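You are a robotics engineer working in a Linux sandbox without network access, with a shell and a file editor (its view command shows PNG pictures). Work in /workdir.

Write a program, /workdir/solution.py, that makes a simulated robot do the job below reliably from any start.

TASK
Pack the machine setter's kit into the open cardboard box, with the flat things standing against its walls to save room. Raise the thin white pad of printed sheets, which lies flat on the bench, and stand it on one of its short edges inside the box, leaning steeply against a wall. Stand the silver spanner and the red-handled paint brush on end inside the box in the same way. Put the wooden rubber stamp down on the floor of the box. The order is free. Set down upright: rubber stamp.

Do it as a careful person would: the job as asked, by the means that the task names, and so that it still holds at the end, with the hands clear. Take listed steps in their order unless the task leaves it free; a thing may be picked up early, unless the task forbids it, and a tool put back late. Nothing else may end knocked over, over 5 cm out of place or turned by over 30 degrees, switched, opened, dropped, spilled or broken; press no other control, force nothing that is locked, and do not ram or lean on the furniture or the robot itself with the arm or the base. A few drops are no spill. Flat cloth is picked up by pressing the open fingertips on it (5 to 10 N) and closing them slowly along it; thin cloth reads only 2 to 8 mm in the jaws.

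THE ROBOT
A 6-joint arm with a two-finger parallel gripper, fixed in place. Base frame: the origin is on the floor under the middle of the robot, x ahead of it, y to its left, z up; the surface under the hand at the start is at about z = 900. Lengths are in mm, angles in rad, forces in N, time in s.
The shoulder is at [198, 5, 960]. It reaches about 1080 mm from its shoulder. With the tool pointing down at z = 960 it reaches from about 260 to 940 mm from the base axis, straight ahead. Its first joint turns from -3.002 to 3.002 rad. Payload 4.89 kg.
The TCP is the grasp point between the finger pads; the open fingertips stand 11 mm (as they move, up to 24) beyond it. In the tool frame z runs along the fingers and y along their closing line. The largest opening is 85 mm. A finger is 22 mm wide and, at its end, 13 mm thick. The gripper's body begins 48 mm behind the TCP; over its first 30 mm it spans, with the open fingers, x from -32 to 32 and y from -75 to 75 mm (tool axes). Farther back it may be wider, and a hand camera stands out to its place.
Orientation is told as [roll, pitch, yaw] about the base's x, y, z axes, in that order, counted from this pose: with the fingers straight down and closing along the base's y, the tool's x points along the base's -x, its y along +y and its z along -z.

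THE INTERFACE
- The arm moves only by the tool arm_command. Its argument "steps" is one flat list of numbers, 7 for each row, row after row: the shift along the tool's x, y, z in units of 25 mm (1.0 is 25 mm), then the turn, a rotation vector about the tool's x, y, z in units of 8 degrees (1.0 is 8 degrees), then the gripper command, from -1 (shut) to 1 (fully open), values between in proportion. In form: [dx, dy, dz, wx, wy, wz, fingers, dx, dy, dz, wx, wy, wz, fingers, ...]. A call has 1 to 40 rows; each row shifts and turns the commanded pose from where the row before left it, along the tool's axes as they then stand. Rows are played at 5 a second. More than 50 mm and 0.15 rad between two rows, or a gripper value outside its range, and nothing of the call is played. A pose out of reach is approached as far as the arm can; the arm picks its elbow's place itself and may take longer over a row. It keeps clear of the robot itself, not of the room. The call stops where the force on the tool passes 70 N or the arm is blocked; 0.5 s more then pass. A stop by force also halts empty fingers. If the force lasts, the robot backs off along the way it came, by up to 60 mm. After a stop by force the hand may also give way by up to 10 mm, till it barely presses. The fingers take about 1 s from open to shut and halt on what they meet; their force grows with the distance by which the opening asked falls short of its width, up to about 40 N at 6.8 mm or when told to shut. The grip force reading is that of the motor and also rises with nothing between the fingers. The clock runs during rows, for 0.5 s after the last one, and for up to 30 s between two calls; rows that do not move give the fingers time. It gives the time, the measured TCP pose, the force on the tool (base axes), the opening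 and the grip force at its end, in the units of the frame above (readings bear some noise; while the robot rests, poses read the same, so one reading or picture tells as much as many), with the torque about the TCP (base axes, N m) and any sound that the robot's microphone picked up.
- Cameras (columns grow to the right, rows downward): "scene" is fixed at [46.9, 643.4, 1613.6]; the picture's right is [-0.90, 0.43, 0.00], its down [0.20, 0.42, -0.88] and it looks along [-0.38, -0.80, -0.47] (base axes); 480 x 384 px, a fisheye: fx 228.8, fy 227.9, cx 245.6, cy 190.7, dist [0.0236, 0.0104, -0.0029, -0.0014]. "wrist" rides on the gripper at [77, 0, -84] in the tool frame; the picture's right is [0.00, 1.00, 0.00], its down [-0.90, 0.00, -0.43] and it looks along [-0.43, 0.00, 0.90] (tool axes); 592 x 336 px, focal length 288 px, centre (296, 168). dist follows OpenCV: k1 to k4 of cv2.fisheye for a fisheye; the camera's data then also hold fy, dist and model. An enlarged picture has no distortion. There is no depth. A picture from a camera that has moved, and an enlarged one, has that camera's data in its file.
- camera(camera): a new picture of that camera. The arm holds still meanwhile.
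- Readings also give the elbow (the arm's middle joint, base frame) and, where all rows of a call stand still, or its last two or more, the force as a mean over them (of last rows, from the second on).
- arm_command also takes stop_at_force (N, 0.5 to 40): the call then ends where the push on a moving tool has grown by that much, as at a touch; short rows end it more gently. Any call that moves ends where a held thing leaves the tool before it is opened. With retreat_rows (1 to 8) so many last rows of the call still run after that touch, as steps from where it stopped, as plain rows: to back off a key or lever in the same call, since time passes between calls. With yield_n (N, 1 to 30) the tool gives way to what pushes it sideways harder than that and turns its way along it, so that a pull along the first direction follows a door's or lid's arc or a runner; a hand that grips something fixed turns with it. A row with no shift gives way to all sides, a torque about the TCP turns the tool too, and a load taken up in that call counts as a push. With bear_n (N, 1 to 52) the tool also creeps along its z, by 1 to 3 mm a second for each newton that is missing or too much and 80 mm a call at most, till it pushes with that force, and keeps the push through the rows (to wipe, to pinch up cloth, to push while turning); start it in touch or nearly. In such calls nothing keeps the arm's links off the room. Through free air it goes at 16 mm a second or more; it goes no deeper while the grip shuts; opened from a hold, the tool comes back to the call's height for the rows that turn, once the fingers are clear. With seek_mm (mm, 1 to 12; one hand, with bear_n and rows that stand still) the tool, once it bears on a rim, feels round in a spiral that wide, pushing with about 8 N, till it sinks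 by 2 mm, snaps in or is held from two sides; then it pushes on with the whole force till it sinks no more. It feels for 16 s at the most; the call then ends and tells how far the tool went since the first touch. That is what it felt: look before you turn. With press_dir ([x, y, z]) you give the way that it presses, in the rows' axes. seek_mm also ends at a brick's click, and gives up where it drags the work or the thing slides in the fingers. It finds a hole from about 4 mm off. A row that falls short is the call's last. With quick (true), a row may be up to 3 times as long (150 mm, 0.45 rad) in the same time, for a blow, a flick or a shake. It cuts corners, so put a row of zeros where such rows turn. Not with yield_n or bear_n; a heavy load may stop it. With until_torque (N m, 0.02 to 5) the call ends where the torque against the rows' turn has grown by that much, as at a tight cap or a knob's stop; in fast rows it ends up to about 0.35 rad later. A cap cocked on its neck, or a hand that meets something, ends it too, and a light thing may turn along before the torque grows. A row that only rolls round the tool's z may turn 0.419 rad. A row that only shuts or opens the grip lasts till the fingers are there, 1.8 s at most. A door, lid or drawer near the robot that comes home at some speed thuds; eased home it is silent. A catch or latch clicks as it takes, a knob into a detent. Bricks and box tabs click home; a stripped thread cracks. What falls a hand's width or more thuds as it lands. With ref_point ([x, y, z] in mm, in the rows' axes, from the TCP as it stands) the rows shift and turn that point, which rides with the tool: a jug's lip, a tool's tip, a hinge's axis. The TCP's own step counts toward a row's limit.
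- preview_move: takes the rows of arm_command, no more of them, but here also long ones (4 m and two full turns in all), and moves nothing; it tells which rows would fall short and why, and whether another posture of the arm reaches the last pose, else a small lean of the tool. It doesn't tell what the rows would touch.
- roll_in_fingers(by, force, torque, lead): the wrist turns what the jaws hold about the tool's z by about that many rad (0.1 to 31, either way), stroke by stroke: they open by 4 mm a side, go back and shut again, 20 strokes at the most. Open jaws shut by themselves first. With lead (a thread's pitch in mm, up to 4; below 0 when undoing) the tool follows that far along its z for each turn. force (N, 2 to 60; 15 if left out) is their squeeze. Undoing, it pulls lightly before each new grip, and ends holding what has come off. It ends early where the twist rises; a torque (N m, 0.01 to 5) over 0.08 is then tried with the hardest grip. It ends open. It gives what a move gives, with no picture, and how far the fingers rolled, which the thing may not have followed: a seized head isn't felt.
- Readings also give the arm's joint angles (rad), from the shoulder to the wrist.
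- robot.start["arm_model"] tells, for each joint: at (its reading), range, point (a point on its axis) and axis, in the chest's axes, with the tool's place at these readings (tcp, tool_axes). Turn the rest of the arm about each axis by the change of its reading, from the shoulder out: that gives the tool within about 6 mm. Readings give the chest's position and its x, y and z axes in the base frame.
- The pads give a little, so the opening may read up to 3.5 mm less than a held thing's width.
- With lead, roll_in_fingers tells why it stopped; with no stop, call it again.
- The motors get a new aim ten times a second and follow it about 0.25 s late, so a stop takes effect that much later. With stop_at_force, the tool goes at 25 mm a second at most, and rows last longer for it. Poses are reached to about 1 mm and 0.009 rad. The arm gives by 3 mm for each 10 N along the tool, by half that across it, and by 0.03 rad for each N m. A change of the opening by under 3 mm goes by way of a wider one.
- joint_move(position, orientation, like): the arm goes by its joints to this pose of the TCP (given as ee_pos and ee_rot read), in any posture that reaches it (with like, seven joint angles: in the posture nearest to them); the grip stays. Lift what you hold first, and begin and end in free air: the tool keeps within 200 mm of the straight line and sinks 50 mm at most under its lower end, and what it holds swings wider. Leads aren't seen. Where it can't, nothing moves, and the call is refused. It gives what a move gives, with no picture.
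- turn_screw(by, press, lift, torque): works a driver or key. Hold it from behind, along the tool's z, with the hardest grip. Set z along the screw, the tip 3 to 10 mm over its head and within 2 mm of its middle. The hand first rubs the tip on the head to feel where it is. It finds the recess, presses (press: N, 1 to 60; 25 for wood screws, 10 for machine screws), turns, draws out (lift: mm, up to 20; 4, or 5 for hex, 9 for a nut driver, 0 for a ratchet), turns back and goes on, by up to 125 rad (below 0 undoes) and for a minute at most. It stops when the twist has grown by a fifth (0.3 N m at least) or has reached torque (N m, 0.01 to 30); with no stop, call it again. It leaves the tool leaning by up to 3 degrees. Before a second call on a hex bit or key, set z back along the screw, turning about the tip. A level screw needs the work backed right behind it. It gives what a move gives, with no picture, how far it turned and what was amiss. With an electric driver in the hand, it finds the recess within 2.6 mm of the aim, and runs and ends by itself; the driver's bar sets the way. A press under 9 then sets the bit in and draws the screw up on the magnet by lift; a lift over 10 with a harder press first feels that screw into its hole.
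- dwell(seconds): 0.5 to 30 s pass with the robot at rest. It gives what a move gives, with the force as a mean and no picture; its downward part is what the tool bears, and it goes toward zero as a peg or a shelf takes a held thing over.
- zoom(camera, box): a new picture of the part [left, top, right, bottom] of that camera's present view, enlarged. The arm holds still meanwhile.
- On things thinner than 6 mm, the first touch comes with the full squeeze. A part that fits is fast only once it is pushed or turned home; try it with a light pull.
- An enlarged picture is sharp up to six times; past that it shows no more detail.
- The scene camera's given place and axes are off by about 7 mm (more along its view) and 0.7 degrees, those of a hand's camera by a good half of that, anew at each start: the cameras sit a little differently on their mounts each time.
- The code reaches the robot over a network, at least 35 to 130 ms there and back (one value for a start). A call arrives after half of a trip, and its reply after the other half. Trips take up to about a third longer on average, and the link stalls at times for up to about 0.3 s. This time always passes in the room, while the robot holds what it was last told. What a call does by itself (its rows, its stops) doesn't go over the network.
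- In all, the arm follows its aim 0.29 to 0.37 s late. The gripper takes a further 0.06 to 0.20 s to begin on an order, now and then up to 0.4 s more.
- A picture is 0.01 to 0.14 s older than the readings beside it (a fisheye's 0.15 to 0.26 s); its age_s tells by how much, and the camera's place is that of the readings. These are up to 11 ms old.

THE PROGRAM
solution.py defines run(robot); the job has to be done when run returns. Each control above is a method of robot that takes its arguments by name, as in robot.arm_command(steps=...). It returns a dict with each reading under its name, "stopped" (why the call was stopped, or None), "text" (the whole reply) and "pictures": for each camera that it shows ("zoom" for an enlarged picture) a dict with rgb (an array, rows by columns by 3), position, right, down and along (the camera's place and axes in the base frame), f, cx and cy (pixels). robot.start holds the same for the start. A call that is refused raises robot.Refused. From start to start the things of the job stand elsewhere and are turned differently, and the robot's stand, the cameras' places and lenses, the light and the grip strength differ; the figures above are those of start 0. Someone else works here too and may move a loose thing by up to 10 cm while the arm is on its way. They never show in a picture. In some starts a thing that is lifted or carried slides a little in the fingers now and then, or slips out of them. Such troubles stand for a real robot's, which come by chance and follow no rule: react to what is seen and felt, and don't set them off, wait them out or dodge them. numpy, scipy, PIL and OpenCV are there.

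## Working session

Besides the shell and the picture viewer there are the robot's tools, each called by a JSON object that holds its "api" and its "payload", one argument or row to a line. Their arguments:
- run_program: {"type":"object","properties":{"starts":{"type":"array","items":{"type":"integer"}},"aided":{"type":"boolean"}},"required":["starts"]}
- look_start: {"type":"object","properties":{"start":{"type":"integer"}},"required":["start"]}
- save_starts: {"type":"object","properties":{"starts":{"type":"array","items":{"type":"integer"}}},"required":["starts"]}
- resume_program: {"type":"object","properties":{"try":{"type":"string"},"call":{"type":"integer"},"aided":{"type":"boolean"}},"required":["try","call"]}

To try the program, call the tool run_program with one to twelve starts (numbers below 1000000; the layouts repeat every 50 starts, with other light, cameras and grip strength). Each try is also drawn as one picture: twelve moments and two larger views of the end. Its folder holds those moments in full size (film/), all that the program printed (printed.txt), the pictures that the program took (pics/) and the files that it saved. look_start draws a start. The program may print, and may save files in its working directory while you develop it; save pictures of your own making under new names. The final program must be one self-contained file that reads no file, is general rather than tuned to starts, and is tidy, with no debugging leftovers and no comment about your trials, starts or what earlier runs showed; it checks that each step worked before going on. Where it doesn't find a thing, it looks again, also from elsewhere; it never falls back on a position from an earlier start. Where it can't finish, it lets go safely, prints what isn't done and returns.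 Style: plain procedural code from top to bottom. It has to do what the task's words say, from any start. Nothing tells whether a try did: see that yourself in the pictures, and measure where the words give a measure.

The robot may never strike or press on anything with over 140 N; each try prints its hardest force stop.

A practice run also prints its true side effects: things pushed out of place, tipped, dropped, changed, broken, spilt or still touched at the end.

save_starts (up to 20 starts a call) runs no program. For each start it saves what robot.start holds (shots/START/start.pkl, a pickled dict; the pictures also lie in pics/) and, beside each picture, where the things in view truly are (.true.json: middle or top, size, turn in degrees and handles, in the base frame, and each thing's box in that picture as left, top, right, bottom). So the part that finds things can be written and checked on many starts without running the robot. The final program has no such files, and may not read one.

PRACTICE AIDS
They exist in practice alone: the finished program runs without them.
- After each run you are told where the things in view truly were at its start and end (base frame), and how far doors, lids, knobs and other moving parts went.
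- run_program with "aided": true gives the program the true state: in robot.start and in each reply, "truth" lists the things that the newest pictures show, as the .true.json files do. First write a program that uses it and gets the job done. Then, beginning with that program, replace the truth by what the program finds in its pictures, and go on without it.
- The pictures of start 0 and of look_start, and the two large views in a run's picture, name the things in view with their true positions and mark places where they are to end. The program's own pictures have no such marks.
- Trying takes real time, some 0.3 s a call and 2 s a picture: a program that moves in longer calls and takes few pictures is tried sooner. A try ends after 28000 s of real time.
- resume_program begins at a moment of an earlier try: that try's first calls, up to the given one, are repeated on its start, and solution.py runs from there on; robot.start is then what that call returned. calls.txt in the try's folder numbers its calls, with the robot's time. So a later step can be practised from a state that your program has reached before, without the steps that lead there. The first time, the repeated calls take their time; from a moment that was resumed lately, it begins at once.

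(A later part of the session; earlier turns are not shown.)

```bash
cd /workdir/src; cat a_head.py d_1know.py
```

```text
"""Pack the machine setter's kit into the open cardboard box.

The hand camera surveys the bench, calibrates itself and maps what stands about. The stamp is set on
the floor of the box. Spanner and brush are gripped at a slant, turned on end and leant on a wall.
The pad is too wide for the jaws, so it is slid over the bench's edge, pinched there and leant too.

Lengths are in mm and angles in rad. A pose is a 4 x 4 matrix in the base frame. A thing's frame has
its origin in its middle and x along its length; z points up while it rests as it does on the bench.
"""
from itertools import combinations, islice, product
from types import SimpleNamespace

import cv2
import numpy as np
from scipy import ndimage
from scipy.optimize import least_squares, minimize
from scipy.spatial import cKDTree
from scipy.spatial.transform import Rotation

EX, EY, EZ = np.eye(3)
DEG = np.pi / 180

# The robot.
TOOL_DOWN = np.diag([-1.0, 1.0, -1.0])
ARM_BASE = np.array([60.0, 0.0, 960.0])
UPPER_ARM, FOREARM, SIDE_STEP, WRIST_LINK, HAND_LENGTH = 425.0, 392.0, 134.0, 100.0, 242.0
JOINT_LOW = np.array([-2.6, -0.6, 0.3, -1.05, 0.35, -3.02])
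JOINT_HIGH = np.array([2.6, 1.85, 2.76, 4.65, 2.79, 3.02])
CAMERA_MOUNT = np.array([[0, -0.9027, -0.4303, 77], [1, 0, 0, 0], [0, -0.4303, 0.9027, -85], [0, 0, 0, 1]])
MAST_HEAD = np.array([-63.0, -198.0, 1530.0])
SHUT, OPEN = 0.0, 85.0

# The bench, the box and the kit.
BENCH_Z, FLOOR_Z, RIM_Z = 900.0, 906.0, 1100.0
BOX_HALF = np.array([130.5, 100.5])
RIM_HALF = BOX_HALF + 7
BOX_SKIRT = 28.0
BOX_SHIFT = 38.0
BACK_DEPTH = 440.0
SIZE = {"stamp": (62, 32, 78), "spanner": (174, 30, 9), "brush": (220, 51, 17), "pad": (148, 105, 6)}
KNOB_Z, KNOB_RADIUS = 22.0, 16.0

# How things are held: the end that will stand on the floor, the place of the grip, and a cost.
HOLDS = {"spanner": ((1, -48, 0), (-1, 30, 10)), "brush": ((1, -72, 0), (-1, 35, 10))}
SLANT = {"spanner": 47, "brush": 42}
BALANCE = {"spanner": (0, -25, 25), "brush": (28, -38, -70)}
ORDER = ("stamp", "brush", "pad", "spanner")
MOST_MOVES = 24
HOVER = 70.0
LEAN, STEEP = 14 * DEG, 66 * DEG
PRESS_GAP, PINCH_GAP, PINCH = 72.0, 44.0, 28 * DEG
PAD_GAP, PAD_FOOT, PAD_TILT = 15.0, 46.0, 15 * DEG

# Pictures are laid out on a plane in cells of this size, and each cell is rated for these traits.
CELL = 1.5
TRAITS = ("seen", "red", "warm", "pale", "busy", "dark", "vivid", "spine", "ink", "shade")

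FACE_Z = {"spanner": 4, "brush": 13, "pad": 6}
SURE = {"box": 0.4, "stamp": 0.66, "spanner": 0.56, "brush": 0.55, "pad": 0.55, "held": 0.3, "packed": 0.3,
        "rim": 0.25}
SURE_IN_BOX = {"stamp": 0.6, "spanner": 0.5, "brush": 0.45, "pad": 0.58}

job = SimpleNamespace()


class Setback(Exception):
    """A step did not work; the thing in hand has to be looked for and tackled afresh."""


class Slip(Setback):
    """The fingers have lost what they held."""


# ---------------------------------------------------------------- geometry

def unit(v):
    return v / np.linalg.norm(v, axis=-1, keepdims=True)


def heading(angle):
    return np.array([np.cos(angle), np.sin(angle), 0.0])


def wrap(angle):
    return (angle + np.pi) % (2 * np.pi) - np.pi


def turn(axis, angle):
    """Rotation matrices about a unit axis, for one angle or many."""
    k = np.cross(np.eye(3), axis)
    angle = np.asarray(angle, float)[..., None, None]
    return np.eye(3) + np.sin(angle) * k + (1 - np.cos(angle)) * (k @ k)


def pose(place, axes=np.eye(3)):
    place = np.asarray(place, float)
    T = np.zeros(np.broadcast_shapes(place.shape[:-1], axes.shape[:-2]) + (4, 4))
    T[..., :3, :3], T[..., :3, 3], T[..., 3, 3] = axes, place, 1
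    return T


def flat_pose(x, y, z, yaw):
    return pose([x, y, z], turn(EZ, yaw))


def yaw_of(T):
    return np.arctan2(T[1, 0], T[0, 0])


def shifted(T, by):
    return pose(by) @ T


def placed(T, points):
    """Points given in the frame T, told in the base frame."""
    return np.asarray(points, float) @ np.swapaxes(T[..., :3, :3], -1, -2) + T[..., None, :3, 3]


def within(T, points):
    """Points given in the base frame, told in the frame T."""
    return (np.asarray(points, float) - T[:3, 3]) @ T[:3, :3]


def tool_axes(z, y):
    z = unit(z)
    y = unit(y - z * (y @ z))
    return np.column_stack([np.cross(y, z), y, z])


def tool_at(point, local, axes):
    """The pose with these axes that puts its point `local` on `point`."""
    return pose(point - axes @ np.asarray(local, float), axes)


def line(stations, step=15.0, swing=0.08):
    """Poses along straight legs through the stations, the first one included."""
    poses = [stations[0][None]]
    for a, b in zip(stations, stations[1:]):
        shift = b[:3, 3] - a[:3, 3]
        spin = Rotation.from_matrix(a[:3, :3].T @ b[:3, :3]).as_rotvec()
        count = int(max(np.linalg.norm(shift) / step, np.linalg.norm(spin) / swing)) + 1
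        t = np.linspace(0, 1, count + 1)[1:, None]
        poses.append(pose(a[:3, 3] + t * shift, a[:3, :3] @ Rotation.from_rotvec(t * spin).as_matrix()))
    return np.concatenate(poses)


# ---------------------------------------------------------------- the arm and its room

def arm_frames(Q):
    """For rows of joint angles: the tool's poses, and the arm's corner points from shoulder to wrist."""
    base = turn(EZ, Q[:, 0])
    upper = base @ turn(EY, Q[:, 1])
    fore = base @ turn(EY, Q[:, 1] + Q[:, 2])
    wrist = base @ turn(EY, Q[:, 1] + Q[:, 2] - Q[:, 3])
    side = base[..., 1]
    shoulder = ARM_BASE + SIDE_STEP * side
    elbow = ARM_BASE + UPPER_ARM * upper[..., 2]
    cuff = elbow + FOREARM * fore[..., 2]
    centre = cuff + SIDE_STEP * side + WRIST_LINK * wrist[..., 0]
    axes = wrist @ turn(EX, np.pi / 2 - Q[:, 4]) @ TOOL_DOWN @ turn(EZ, Q[:, 5])
    corners = [shoulder, elbow + SIDE_STEP * side, elbow, cuff, cuff + SIDE_STEP * side, centre]
    return pose(centre + HAND_LENGTH * axes[..., 2], axes), np.stack(corners, 1)


def joints_for(poses):
    """Joint angles for rows of tool poses, elbow up; None if one of them is out of reach."""
    centre = poses[:, :3, 3] - HAND_LENGTH * poses[:, :3, 2] - ARM_BASE
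    radius = np.hypot(centre[:, 0], centre[:, 1])
    if radius.min() < SIDE_STEP + 90:
        return None
    q1 = np.arctan2(centre[:, 1], centre[:, 0]) - np.arcsin(SIDE_STEP / radius)
    axes = turn(EZ, -q1) @ poses[:, :3, :3]
    q5 = np.arccos(np.clip(axes[:, 1, 2], -1, 1))
    pitch = np.arctan2(-axes[:, 0, 2], -axes[:, 2, 2])
    out = np.sqrt(radius ** 2 - SIDE_STEP ** 2) - WRIST_LINK * np.cos(pitch)
    up = centre[:, 2] + WRIST_LINK * np.sin(pitch)
    bend = (out ** 2 + up ** 2 - UPPER_ARM ** 2 - FOREARM ** 2) / (2 * UPPER_ARM * FOREARM)
    if np.abs(bend).max() > 1:
        return None
    q3 = np.arccos(bend)
    q2 = np.arctan2(out, up) - np.arctan2(FOREARM * np.sin(q3), UPPER_ARM + FOREARM * bend)
    roll = TOOL_DOWN @ turn(EX, q5 - np.pi / 2) @ turn(EY, -pitch) @ axes
    q6 = np.unwrap(np.arctan2(roll[:, 1, 0], roll[:, 0, 0]))
    Q = np.column_stack([q1, q2, q3, q2 + q3 - pitch, q5, q6])
    return Q if np.all((Q > JOINT_LOW) & (Q < JOINT_HIGH)) else None


def tip_z(gap):
    """How far the fingertips stand beyond the TCP at this opening."""
    return np.sqrt(57.5 ** 2 - (gap / 2 - 5.5) ** 2) - 33.3


def finger_balls(gap):
    return np.array([(x, side * (gap / 2 + 6.5), tip_z(gap) - back, 7)
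                     for x, side, back in product((-4.5, 4.5), (-1, 1), (7, 19, 32))])


def hand_balls(gap):
    """Balls (x, y, z, radius) in the tool frame that fill the hand behind its fingers."""
    balls = [(0, 0, -110, 42), (0, 0, -140, 42), (0, 0, -180, 44), (0, 0, -220, 48), (0, 0, -255, 50),
             (82, 0, -97, 22), (55, 0, -115, 12)]
    for side in (-1, 1):
        balls += [(0, side * 63, z, 13) for z in (-44, -58, -72, -86)]
        balls += [(0, side * (gap / 2 + 20), tip_z(gap) - 50, 12), (0, side * 20, -80, 32),
                  (0, side * (gap / 2 + 5), tip_z(gap) - 54, 19)]
    return np.array(balls, float)


def half_width(name, x):
    """Half the width of a flat thing at x along its length."""
    if name == "pad":
        return SIZE["pad"][1] / 2 + 0 * x
    if name == "spanner":
        return np.interp(x, [-87, -84, -80, -76.5, -72, -66, 40, 59, 65, 73, 80, 87],
                         [0, 7, 10, 10.5, 9.5, 6.3, 6.3, 8, 12.5, 14.5, 13, 7])
    return np.interp(x, [-110, -105, -96, -82, -62, -38, -27, -8, 14, 52, 110],
                     [0, 8, 12.5, 14.8, 12.8, 9.5, 11, 19, 24.5, 24.5, 25.5])


def thing_balls(name):
    """Balls (x, y, z, radius) in a thing's own frame that fill it."""
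    length, _, height = SIZE[name]
    if name == "stamp":
        base = [(x, y, -29, 10) for x in (-22, -7, 7, 22) for y in (-6.5, 6.5)]
        return np.array(base + [(0, 0, -8, 10), (0, 0, 6, 11), (0, 0, KNOB_Z, KNOB_RADIUS)], float)
    radius = height / 2
    balls = []
    for x in np.linspace(radius - length / 2, length / 2 - radius, 13):
        half = max(half_width(name, x) - radius, 0)
        balls += [(x, y, 0, radius) for y in np.linspace(-half, half, int(half / 8) + 2)]
    return np.array(balls)


def moved_balls(T, balls):
    return np.column_stack([placed(T, balls[:, :3]), balls[:, 3]])


def outside(*overshoots):
    """Signed distance from a block, given how far a point lies beyond each of its faces."""
    overshoots = np.array(np.broadcast_arrays(*overshoots))
    return np.linalg.norm(np.maximum(overshoots, 0), axis=0) + np.minimum(overshoots.max(0), 0)


def from_bench(points):
    """Distance from the bench and from the handles on its front."""
    depth, z = within(job.bench, points)[..., 0], points[..., 2]
    return np.minimum(outside(-depth, z - BENCH_Z), outside(-depth - 30, z - BENCH_Z + 45))


def from_mast(points):
    """Distance from the mast behind the arm and from the housing on top of it."""
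    offset = points - MAST_HEAD
    return np.minimum(np.linalg.norm(offset[..., :2], axis=-1) - 20, np.linalg.norm(offset, axis=-1) - 118)


def from_box(points):
    """Distance from the box's walls with their turned-down flaps."""
    beyond = np.abs(within(job.box, points)[..., :2]) - BOX_HALF
    skirt = np.interp(points[..., 2:], [RIM_Z - 100, RIM_Z], [BOX_SKIRT, 8])
    return outside(-np.max(beyond, -1), outside(*np.moveaxis(beyond - skirt, -1, 0)), points[..., 2] - RIM_Z)


def from_others(points, but):
    """Distance from the mapped clutter, the unmapped back of the bench and the kit but one thing."""
    depth, along = np.moveaxis(within(job.bench, points)[..., :2], -1, 0)
    distance = BACK_DEPTH - depth
    for name, T in job.things.items():
        there = within(job.bench, T[:3, 3])
        nook = np.minimum(there[0] + 130 - depth, 220 - np.abs(along - there[1]))
        distance = np.maximum(distance, np.minimum(nook, 1250 - points[..., 2]))
    distance = np.minimum(distance, job.clutter.query(points, distance_upper_bound=110)[0])
    for name, T in job.things.items():
        if name != but:
            balls = moved_balls(T, thing_balls(name))
            gaps, nearest = cKDTree(balls[:, :3]).query(points)
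            distance = np.minimum(distance, gaps - balls[nearest, 3])
    return distance


def link_balls(corners):
    """The middles and radii of balls that fill the arm's links, for rows of its corner points."""
    shoulder, outer, elbow, cuff, wrist, centre = np.moveaxis(corners, 1, 0)
    side = (outer - elbow) / SIDE_STEP
    ridge = 35 * side + 33 * np.cross(side, unit(outer - shoulder))
    links = [(shoulder, outer, 10, 54, 54), (outer, elbow, 4, 60, 60), (elbow, cuff, 10, 58, 48), (cuff, wrist, 4, 61, 44),
             (wrist + 0.24 * (wrist - centre), centre, 4, 46, 45), (shoulder + ridge, outer + ridge, 14, 30, 30)]
    return (np.concatenate([np.linspace(a, b, count, axis=1) for a, b, count, *_ in links], 1),
            np.concatenate([np.linspace(first, last, count) for *_, count, first, last in links]))


def room_at(Q, gap, name=None, grip=None, touching=False):
    """Least free space about the arm for each row of joint angles.

    name is the thing being worked on and grip its pose in the tool, if it moves with the hand.
    With touching, the fingers and that thing are meant to come close to the bench and the box.
    """
    poses, corners = arm_frames(Q)
    links, link_radii = link_balls(corners)
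    tips = finger_balls(gap)
    if grip is not None:
        tips = np.vstack([tips, moved_balls(grip, thing_balls(name))])
    balls = np.vstack([tips, hand_balls(gap)])
    points = np.concatenate([placed(poses, balls[:, :3]), links], 1)
    fixed = np.minimum(from_bench(points), from_box(points))
    if touching:
        fixed[:, :len(tips)] = np.inf
    room = np.min([fixed, from_mast(points), from_others(points, name)], 0) - np.concatenate([balls[:, 3], link_radii])
    front = np.nonzero(balls[:, 2] > -150)[0]
    from_links = np.linalg.norm(points[:, front, None] - links[:, None, :24], axis=-1).min(-1)
    return np.minimum(room.min(1), (from_links - balls[front, 3] - 55).min(1))


def room_along(stations, gap, name=None, grip=None, touching=False):
    """Least free space on straight legs through the stations; minus infinity if out of reach."""
    Q = joints_for(line(stations))
    return -np.inf if Q is None else room_at(Q, gap, name, grip, touching).min()


def best_plan(plans, least=3.0, enough=22.0):
    """Of (cost, legs, plan) the plan with the best balance of cost and room, or None.

    legs holds the arguments of room_along for each stretch that has to be free.
    """
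    best, best_worth = None, -np.inf
    for cost, legs, plan in sorted(plans, key=lambda entry: entry[0]):
        if enough - cost <= best_worth:
            break
        room = enough
        for leg in legs:
            room = min(room, room_along(*leg))
            if room < least or room - cost <= best_worth:
                break
        else:
            best, best_worth = plan, room - cost
    return best


# ---------------------------------------------------------------- moving

def note(reply):
    axes = Rotation.from_euler("xyz", reply["ee_rot"]).as_matrix() @ TOOL_DOWN
    job.tool = pose(reply["ee_pos"], axes)
    job.joints = np.delete(np.array(reply["joint angles"], float), 2)
    job.width = reply["grip_width"]
    job.reply = reply


def play(poses, gaps=None, **options):
    """Send one row for each pose; returns why the arm stopped early, or None."""
    gaps = [job.gap] * len(poses) if gaps is None else gaps
    for first in range(0, len(poses), 40):
        steps = []
        for T, job.gap in zip(poses[first:first + 40], gaps[first:first + 40]):
            change = np.linalg.inv(job.aim) @ T
            spin = Rotation.from_matrix(change[:3, :3]).as_rotvec()
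            steps += [*(change[:3, 3] / 25), *(spin / (8 * DEG)), np.clip(2 * job.gap / OPEN - 1, -1, 1)]
            job.aim = T
        reply = job.robot.arm_command(steps=[float(value) for value in steps], **options)
        note(reply)
        stopped = reply["stopped"] or ("out of reach" if "out of reach" in reply["text"] else None)
< truncated lines 361-421 >
... axis=0, prepend=path[:1]), axis=1))
    first, last = room_at(path[[0, -1]], *load) - 2
    margin = np.minimum(np.minimum(first + 40 * way, last + 40 * (way[-1] - way)), distance)
    return all(np.all(room_at(path[::every], *load) >= margin[::every]) for every in (5, 1))


def low_routes(start, end):
    """Routes that carry a thing low along the front of the bench, and raise and turn it late."""
    ends = arm_frames(np.array([start, end]))[0]
    middles = (ends @ job.grip)[:, :3, 3]
    first, last = within(job.bench, middles)[:, 1]
    for share, depth, higher in product((0, 0.25, 0.45, 0.6, 0.75), (110, 170, 230), (0, 60)):
        place = placed(job.bench, [[depth, first + share * (last - first), 0]])[0]
        corners = []
        for T, middle, rise_by in zip(ends, middles, (higher, -higher)):
            swing = np.diff([np.arctan2(*(point - ARM_BASE)[1::-1]) for point in (middle, place)])[0]
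            corners.append(joints_for(flat_pose(*place[:2], middle[2] + rise_by, swing) @ shifted(T, -middle)[None]))
        if all(corner is not None for corner in corners):
            yield [start, corners[0][0], corners[1][0], end]


def route_costs(routes):
    """How long routes are; with a thing in the hand, stretches count the more the worse a fall there would be."""
    shares = np.linspace(0, 1, 8)[:, None]
    Q = np.concatenate([routes[:, i, None] * (1 - shares) + routes[:, i + 1, None] * shares for i in range(3)], 1)
    lengths = np.linalg.norm(np.diff(Q, axis=1) * [2, 1.5, 1, 1, 1, 1], axis=2)
    if not job.held:
        return lengths.sum(1)
    middles = (arm_frames(Q[:, 1:].reshape(-1, 6))[0] @ job.grip)[:, :3, 3]
    depth, _, height = within(job.bench, middles).T
    off_bench = np.interp(depth - height / 3, [-150, 0, 60], [12, 4, 0]) + np.interp(depth + height / 6, [260, 380], [0, 3])
    over_box = np.interp((np.abs(within(job.box, middles)[:, :2]) - BOX_HALF).max(1), [0, 110], [2, 0])
    return (lengths * ((0.3 + height / 300) * (1 + over_box) + off_bench).reshape(lengths.shape)).sum(1)


def first_clear(routes, distance):
    """The cheapest of these routes on which the arm keeps its distance, or None."""
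    routes = routes[np.argsort(route_costs(routes))]
    return next((route for route in routes if clear_path(joint_path(route), distance)), None)


def improved(route, distance):
    """A cheaper route than this one, found by shifting its corners at random."""
    for spread in np.geomspace(0.3, 0.04, 10):
        routes = np.repeat(route[None], 120, 0)
        routes[:, 1:3] += job.dice.normal(0, spread, (120, 2, 6)) * (job.dice.uniform(size=(120, 2, 6)) < 0.5)
        routes[:, 1:3] = np.clip(routes[:, 1:3], JOINT_LOW, JOINT_HIGH)
        better = first_clear(np.concatenate([routes[route_costs(routes) < route_costs(route[None])], [route]]), distance)
        route = route if better is None else better
    return route


def route_to(goal):
    """A free path in joint space to a tool pose, direct or by way of other postures; None if there is none."""
    start, end = job.joints, joints_for(goal[None])[0]
    routes = [np.linspace(start, end, 4)] + (list(low_routes(start, end)) if job.held else [])
    for tuck, rise_by, first, last in product((0.4, 0.7, 1.0), (-0.5, -0.25, 0, 0.25), (0, 0.15), (0.85, 1)):
        corners = start + np.outer((first, last), end - start) + [0, -tuck, tuck - rise_by, -rise_by, 0, 0]
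        routes.append([start, *np.clip(corners, JOINT_LOW, JOINT_HIGH), end])
    for spread in np.linspace(0.05, 0.7, 500):
        shares = np.sort(job.dice.uniform(0, 1, (2, 1)), 0) + job.dice.normal(0, spread / 2, (2, 6))
        bulge = job.dice.normal(0, spread, (job.dice.integers(1, 3), 6)) * [0.3, 0.6, 0.6, 0.8, 0.5, 0.3]
        corners = start + np.clip(shares, 0, 1) * (end - start) + bulge
        routes.append([start, *np.clip(corners, JOINT_LOW, JOINT_HIGH), end])
    for distance in (22, 12, 4):
        route = first_clear(np.array(routes), distance)
        if route is not None:
            return joint_path(improved(route, distance) if job.held else route)
    return None


def path_poses(path, goal):
    return np.concatenate([line([job.aim, *arm_frames(path[1:])[0]], 45, 0.14)[1:], [goal]])


def travel(goal):
    """Go to a tool pose through free air, rising first if there is no way from here."""
    if joints_for(goal[None]) is None:
        raise Setback("a place is out of the arm's reach")
    for _ in range(5):
        path = route_to(goal)
        if path is not None:
            stopped = play(path_poses(path, goal))
            check_hold()
            if stopped is None:
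                return
            if stopped == "out of reach":
                continue
            raise Setback(f"the arm was stopped: {stopped}")
        higher = shifted(job.aim, 60 * EZ)
        if joints_for(higher[None]) is None or creep(higher, force=8):
            break
    raise Setback("there is no free way for the arm")


# ---------------------------------------------------------------- keeping track of the bench

def on_bench(points, margin=0.0):
    depth, along = np.moveaxis(within(job.bench, points)[..., :2], -1, 0)
    return (depth > margin) & (along > job.bench_ends[0] + margin) & (along < job.bench_ends[1] - margin)


def map_clutter():
    """Keep of the surveyed points those that belong to neither the box nor the kit, as columns on the bench."""
    keep = from_box(job.points) > 6
    for name, T in job.things.items():
        balls = moved_balls(T, thing_balls(name))
        gaps, nearest = cKDTree(balls[:, :2]).query(job.points[:, :2])
        keep &= gaps - balls[nearest, 3] > 11
    job.points = job.points[keep]
    cells = np.unique(np.round(job.points / [4, 4, 8]), axis=0) * [4, 4, 8]
    columns = np.vstack([cells - drop * EZ for drop in range(0, 190, 8)])
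    job.clutter = cKDTree(np.unique(columns[columns[:, 2] > BENCH_Z], axis=0))


def match_on_bench(name, views, middle, half, bonus=0.0):
    """The likeliest (likeness, pose) of a thing of the kit on the bench within `half` of the frame `middle`."""
    masks = [beside_box(view) for view in views]
    if name == "stamp":
        def allowed(point):
            return on_bench(point, -10) and np.all(np.abs(within(middle, point)[:2]) < np.add(half, 20))
        return match_stamp(views, masks, allowed)
    plane = flat_pose(*middle[:2, 3], BENCH_Z + FACE_Z[name], yaw_of(middle))
    sink = (SIZE[name][2] / 2 - FACE_Z[name]) * EZ
    found = [[(likeness, shifted(T, sink)) for likeness, T in match(looks_of(face), views, masks, plane, half, bonus)]
             for face in (faces(name) if name == "pad" else [name])]
    if name == "spanner" and len(views) == 1:
        return likeliest(closer_look(views[0], [T for likeness, T in found[0] if likeness > 0.28]))
    return likeliest(best for best, *_ in found)


def spot(name, views, middle, half, bonus=0.0, doubt=1.0):
    """The pose of a thing on the bench, or None; with doubt under 1 a poorer likeness will do."""
    likeness, T = match_on_bench(name, views, middle, half, bonus)
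    log("spot", name, likeness, T)
    return T if likeness > SURE[name] * doubt else None


def spot_in_box(name, views):
    """How likely a thing is in the box, on a scale where 1 is sure, and its pose there."""
    likeness, T = likeliest_in_box(name, views)
    log("deep", name, likeness, T, *views)
    return likeness / SURE_IN_BOX[name], T


def spot_box(views, middle, half):
    """The pose of the box, from its rim, within `half` of the frame `middle`; or None."""
    plane = flat_pose(*middle[:2, 3], RIM_Z, yaw_of(middle))
    likeness, T = match(looks_of("box"), views, [beside_held(view) for view in views], plane, half)[0]
    log("spot", "box", likeness, T)
    if likeness < SURE["box"]:
        return None
    return flat_pose(*T[:2, 3], BENCH_Z, yaw_of(middle) + wrap(2 * (yaw_of(T) - yaw_of(middle))) / 2)


def whole_bench():
    return job.bench @ pose([260, job.bench_ends.mean(), 0]), (260, np.ptp(job.bench_ends) / 2)


def survey():
    """Find the bench, the box, the kit and the clutter."""
    job.gap = SHUT
    for azimuth in (0, 0.5, -0.5):
        views = [sweep_to(620 * heading(azimuth), -6 * DEG)]
        if views[0] is not None and find_bench(views):
            break
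    else:
        raise Setback("the bench was not found")
    job.box = None
    for shift in (0, 45):
        views += survey_views(shift)
        calibrate(views)
        balance_white(views)
        for view in views:
            view.free = hand_free(view, SHUT)
        find_bench(views)
        job.box = spot_box(views, *whole_bench())
        if job.box is not None:
            break
    else:
        raise Setback("the box was not found")
    for name in SIZE:
        T = spot(name, views, *whole_bench())
        if T is not None:
            job.things[name] = T
    points = surface_points(views, [beside_box(view) for view in views], np.arange(BENCH_Z - 16, BENCH_Z + 180, 8))
    points = points[(points[:, 2] > BENCH_Z + 10) & on_bench(points, -12)]
    job.points = points[cKDTree(points).query(points, 14)[0][:, -1] < 9]
    map_clutter()


def look_at(target, height, square=None, aside=np.zeros(3)):
    """A picture of a point from about so high above it, if possible with the picture's top along `square`."""
    inward = unit((ARM_BASE - target) * [1, 1, 0])
    plans = []
    for lower, nearer, top in product((0, 40, 80), (0, 35, 100, 200, 300), np.arange(12) * np.pi / 6):
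        top = top + (0 if square is None else square)
        goal = camera_pose(target + aside + (height - lower) * EZ + nearer * inward, target, heading(top), 9 * DEG)
        Q = joints_for(goal[None])
        if Q is not None:
            askew = 0 if square is None else abs(np.sin(top - square))
            cost = lower / 10 + nearer / 8 + 7 * askew + 1.5 * np.linalg.norm(Q[0] - job.joints)
            plans.append((cost, [([goal], job.width, job.held, job.grip if job.held else None)], goal))
    goal = best_plan(plans, 15, 30)
    if goal is None:
        raise Setback("there is no place to look from")
    travel(goal)
    return snap()


def apart(a, b):
    """How far two poses differ, with a turn counted at 100 mm from its axis."""
    return np.linalg.norm(a[:3, 3] - b[:3, 3]) + 100 * Rotation.from_matrix(a[:3, :3].T @ b[:3, :3]).magnitude()


def find_box():
    """Look down into the box and bring its pose, and that of what is in it, up to date."""
    for height in (330, 330, 380, 380):
        view = look_at(job.box[:3, 3] + (RIM_Z - BENCH_Z) * EZ, height, yaw_of(job.box) + np.pi / 2)
        box = spot_box([view], job.box, (150, 150))
        if box is not None:
            change, moved = box @ np.linalg.inv(job.box), apart(box, job.box)
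            job.things.update({name: change @ T for name, T in job.things.items() if in_box(T)})
            job.box = box
            if moved < 25:
                return view
    raise Setback("the box was not found again")


def box_views():
    """Pictures of the inside of the box from over its four sides."""
    return [look_at(job.box[:3, 3] + 60 * EZ, 380, yaw_of(job.box) + np.pi / 2, job.box[:3, :3] @ [x, y, 0])
            for x, y in ((85, 0), (0, 65), (-85, 0), (0, -65))]


def stands_well(name, T):
    return in_box(T) and (T[2, 2] > 0.98 if name == "stamp" else abs(T[2, 0]) > np.sin(STEEP))


def record(name, T):
    """Note where a thing was seen, and whether it counts as packed there."""
    job.things[name] = T
    job.lost.discard(name)
    job.packed.discard(name)
    if stands_well(name, T):
        job.packed.add(name)


def check_box():
    """Make sure that what has been packed still stands as it should; what has fallen shows well on the floor."""
    job.gap = OPEN
    view, views = find_box(), None
    for name in [name for name in ORDER if name in job.packed]:
        likeness, T = seen_in_box(name, view)
        log("inbox", name, likeness, T)
        if likeness < SURE["packed"]:
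            views = views or box_views()
            sureness, T = spot_in_box(name, views)
            if sureness < 1:
                continue
        record(name, T)


def look_round(name, place):
    """The pose of a thing on the bench round a place, or None; the camera keeps to the side away from the box."""
    place = flat_pose(*place[:2, 3], BENCH_Z, yaw_of(place))
    aside = unit(place[:3, 3] - job.box[:3, 3]) * job.dice.uniform(10, 70) * in_box(place, 150)
    return spot(name, [look_at(place[:3, 3], 420, aside=aside)], place, (220, 220))


def sightings(name):
    """Poses of a thing, or None, from one place to look after the other; a doubtful one comes last."""
    last, sureness = job.things.get(name), None
    if last is not None and not in_box(last):
        yield look_round(name, last)
    if last is not None and in_box(last, 200):
        check_box()
        sureness, boxed = spot_in_box(name, box_views())
        yield boxed if sureness > 1 else None
    else:
        yield from sightings_on_bench(name)
    sides = [job.box @ pose([*(BOX_HALF + 70) * side, 0]) for side in ((1, 0), (0, 1), (-1, 0), (0, -1))]
    for side in sorted(sides, key=lambda side: np.linalg.norm(side[:3, 3] - job.things.get(name, job.bench)[:3, 3])):
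        if on_bench(side[:3, 3], -40):
            yield look_round(name, side)
    if sureness is None:
        sureness, boxed = spot_in_box(name, box_views())
    else:
        yield from sightings_on_bench(name)
    yield boxed if sureness > 0.8 else None


def sightings_on_bench(name):
    look_at(placed(job.bench, [[150, 500, 0]])[0], 520)
    guess = spot(name, survey_views(job.dice.uniform(-45, 45)), *whole_bench(), doubt=0.5)
    if guess is not None:
        yield look_round(name, guess)


def search(name):
    """Look for a thing round its last place, in the box and all over the bench."""
    new = name not in job.things
    job.lost.add(name)
    T = next((T for T in sightings(name) if T is not None), None)
    if T is None:
        raise Setback(f"the {name} was not found")
    record(name, T)
    if new:
        map_clutter()


def still_there(name, last):
    """Whether a thing is about at its last pose; if it looks the same both ways round, it is taken the old way."""
    T = job.things[name]
    if name in ("pad", "stamp") and T[:3, 0] @ last[:3, 0] < 0 and T[2, 2] > 0.9:
        T = job.things[name] = T @ pose([0, 0, 0], turn(EZ, np.pi))
    return np.linalg.norm(T[:3, 3] - last[:3, 3]) < 12 and T[:3, 0] @ last[:3, 0] > (0.9 if name == "stamp" else 0.99)


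def look_again(name):
    """Look at a thing from here, and from better places if it is not as expected; tells whether it is."""
    last = job.things[name]
    T = None if in_box(last) else spot(name, [snap()], last, (60, 60), 0.08)
    if T is not None:
        job.things[name] = T
    if T is None or not still_there(name, last):
        search(name)
    return still_there(name, last)
```

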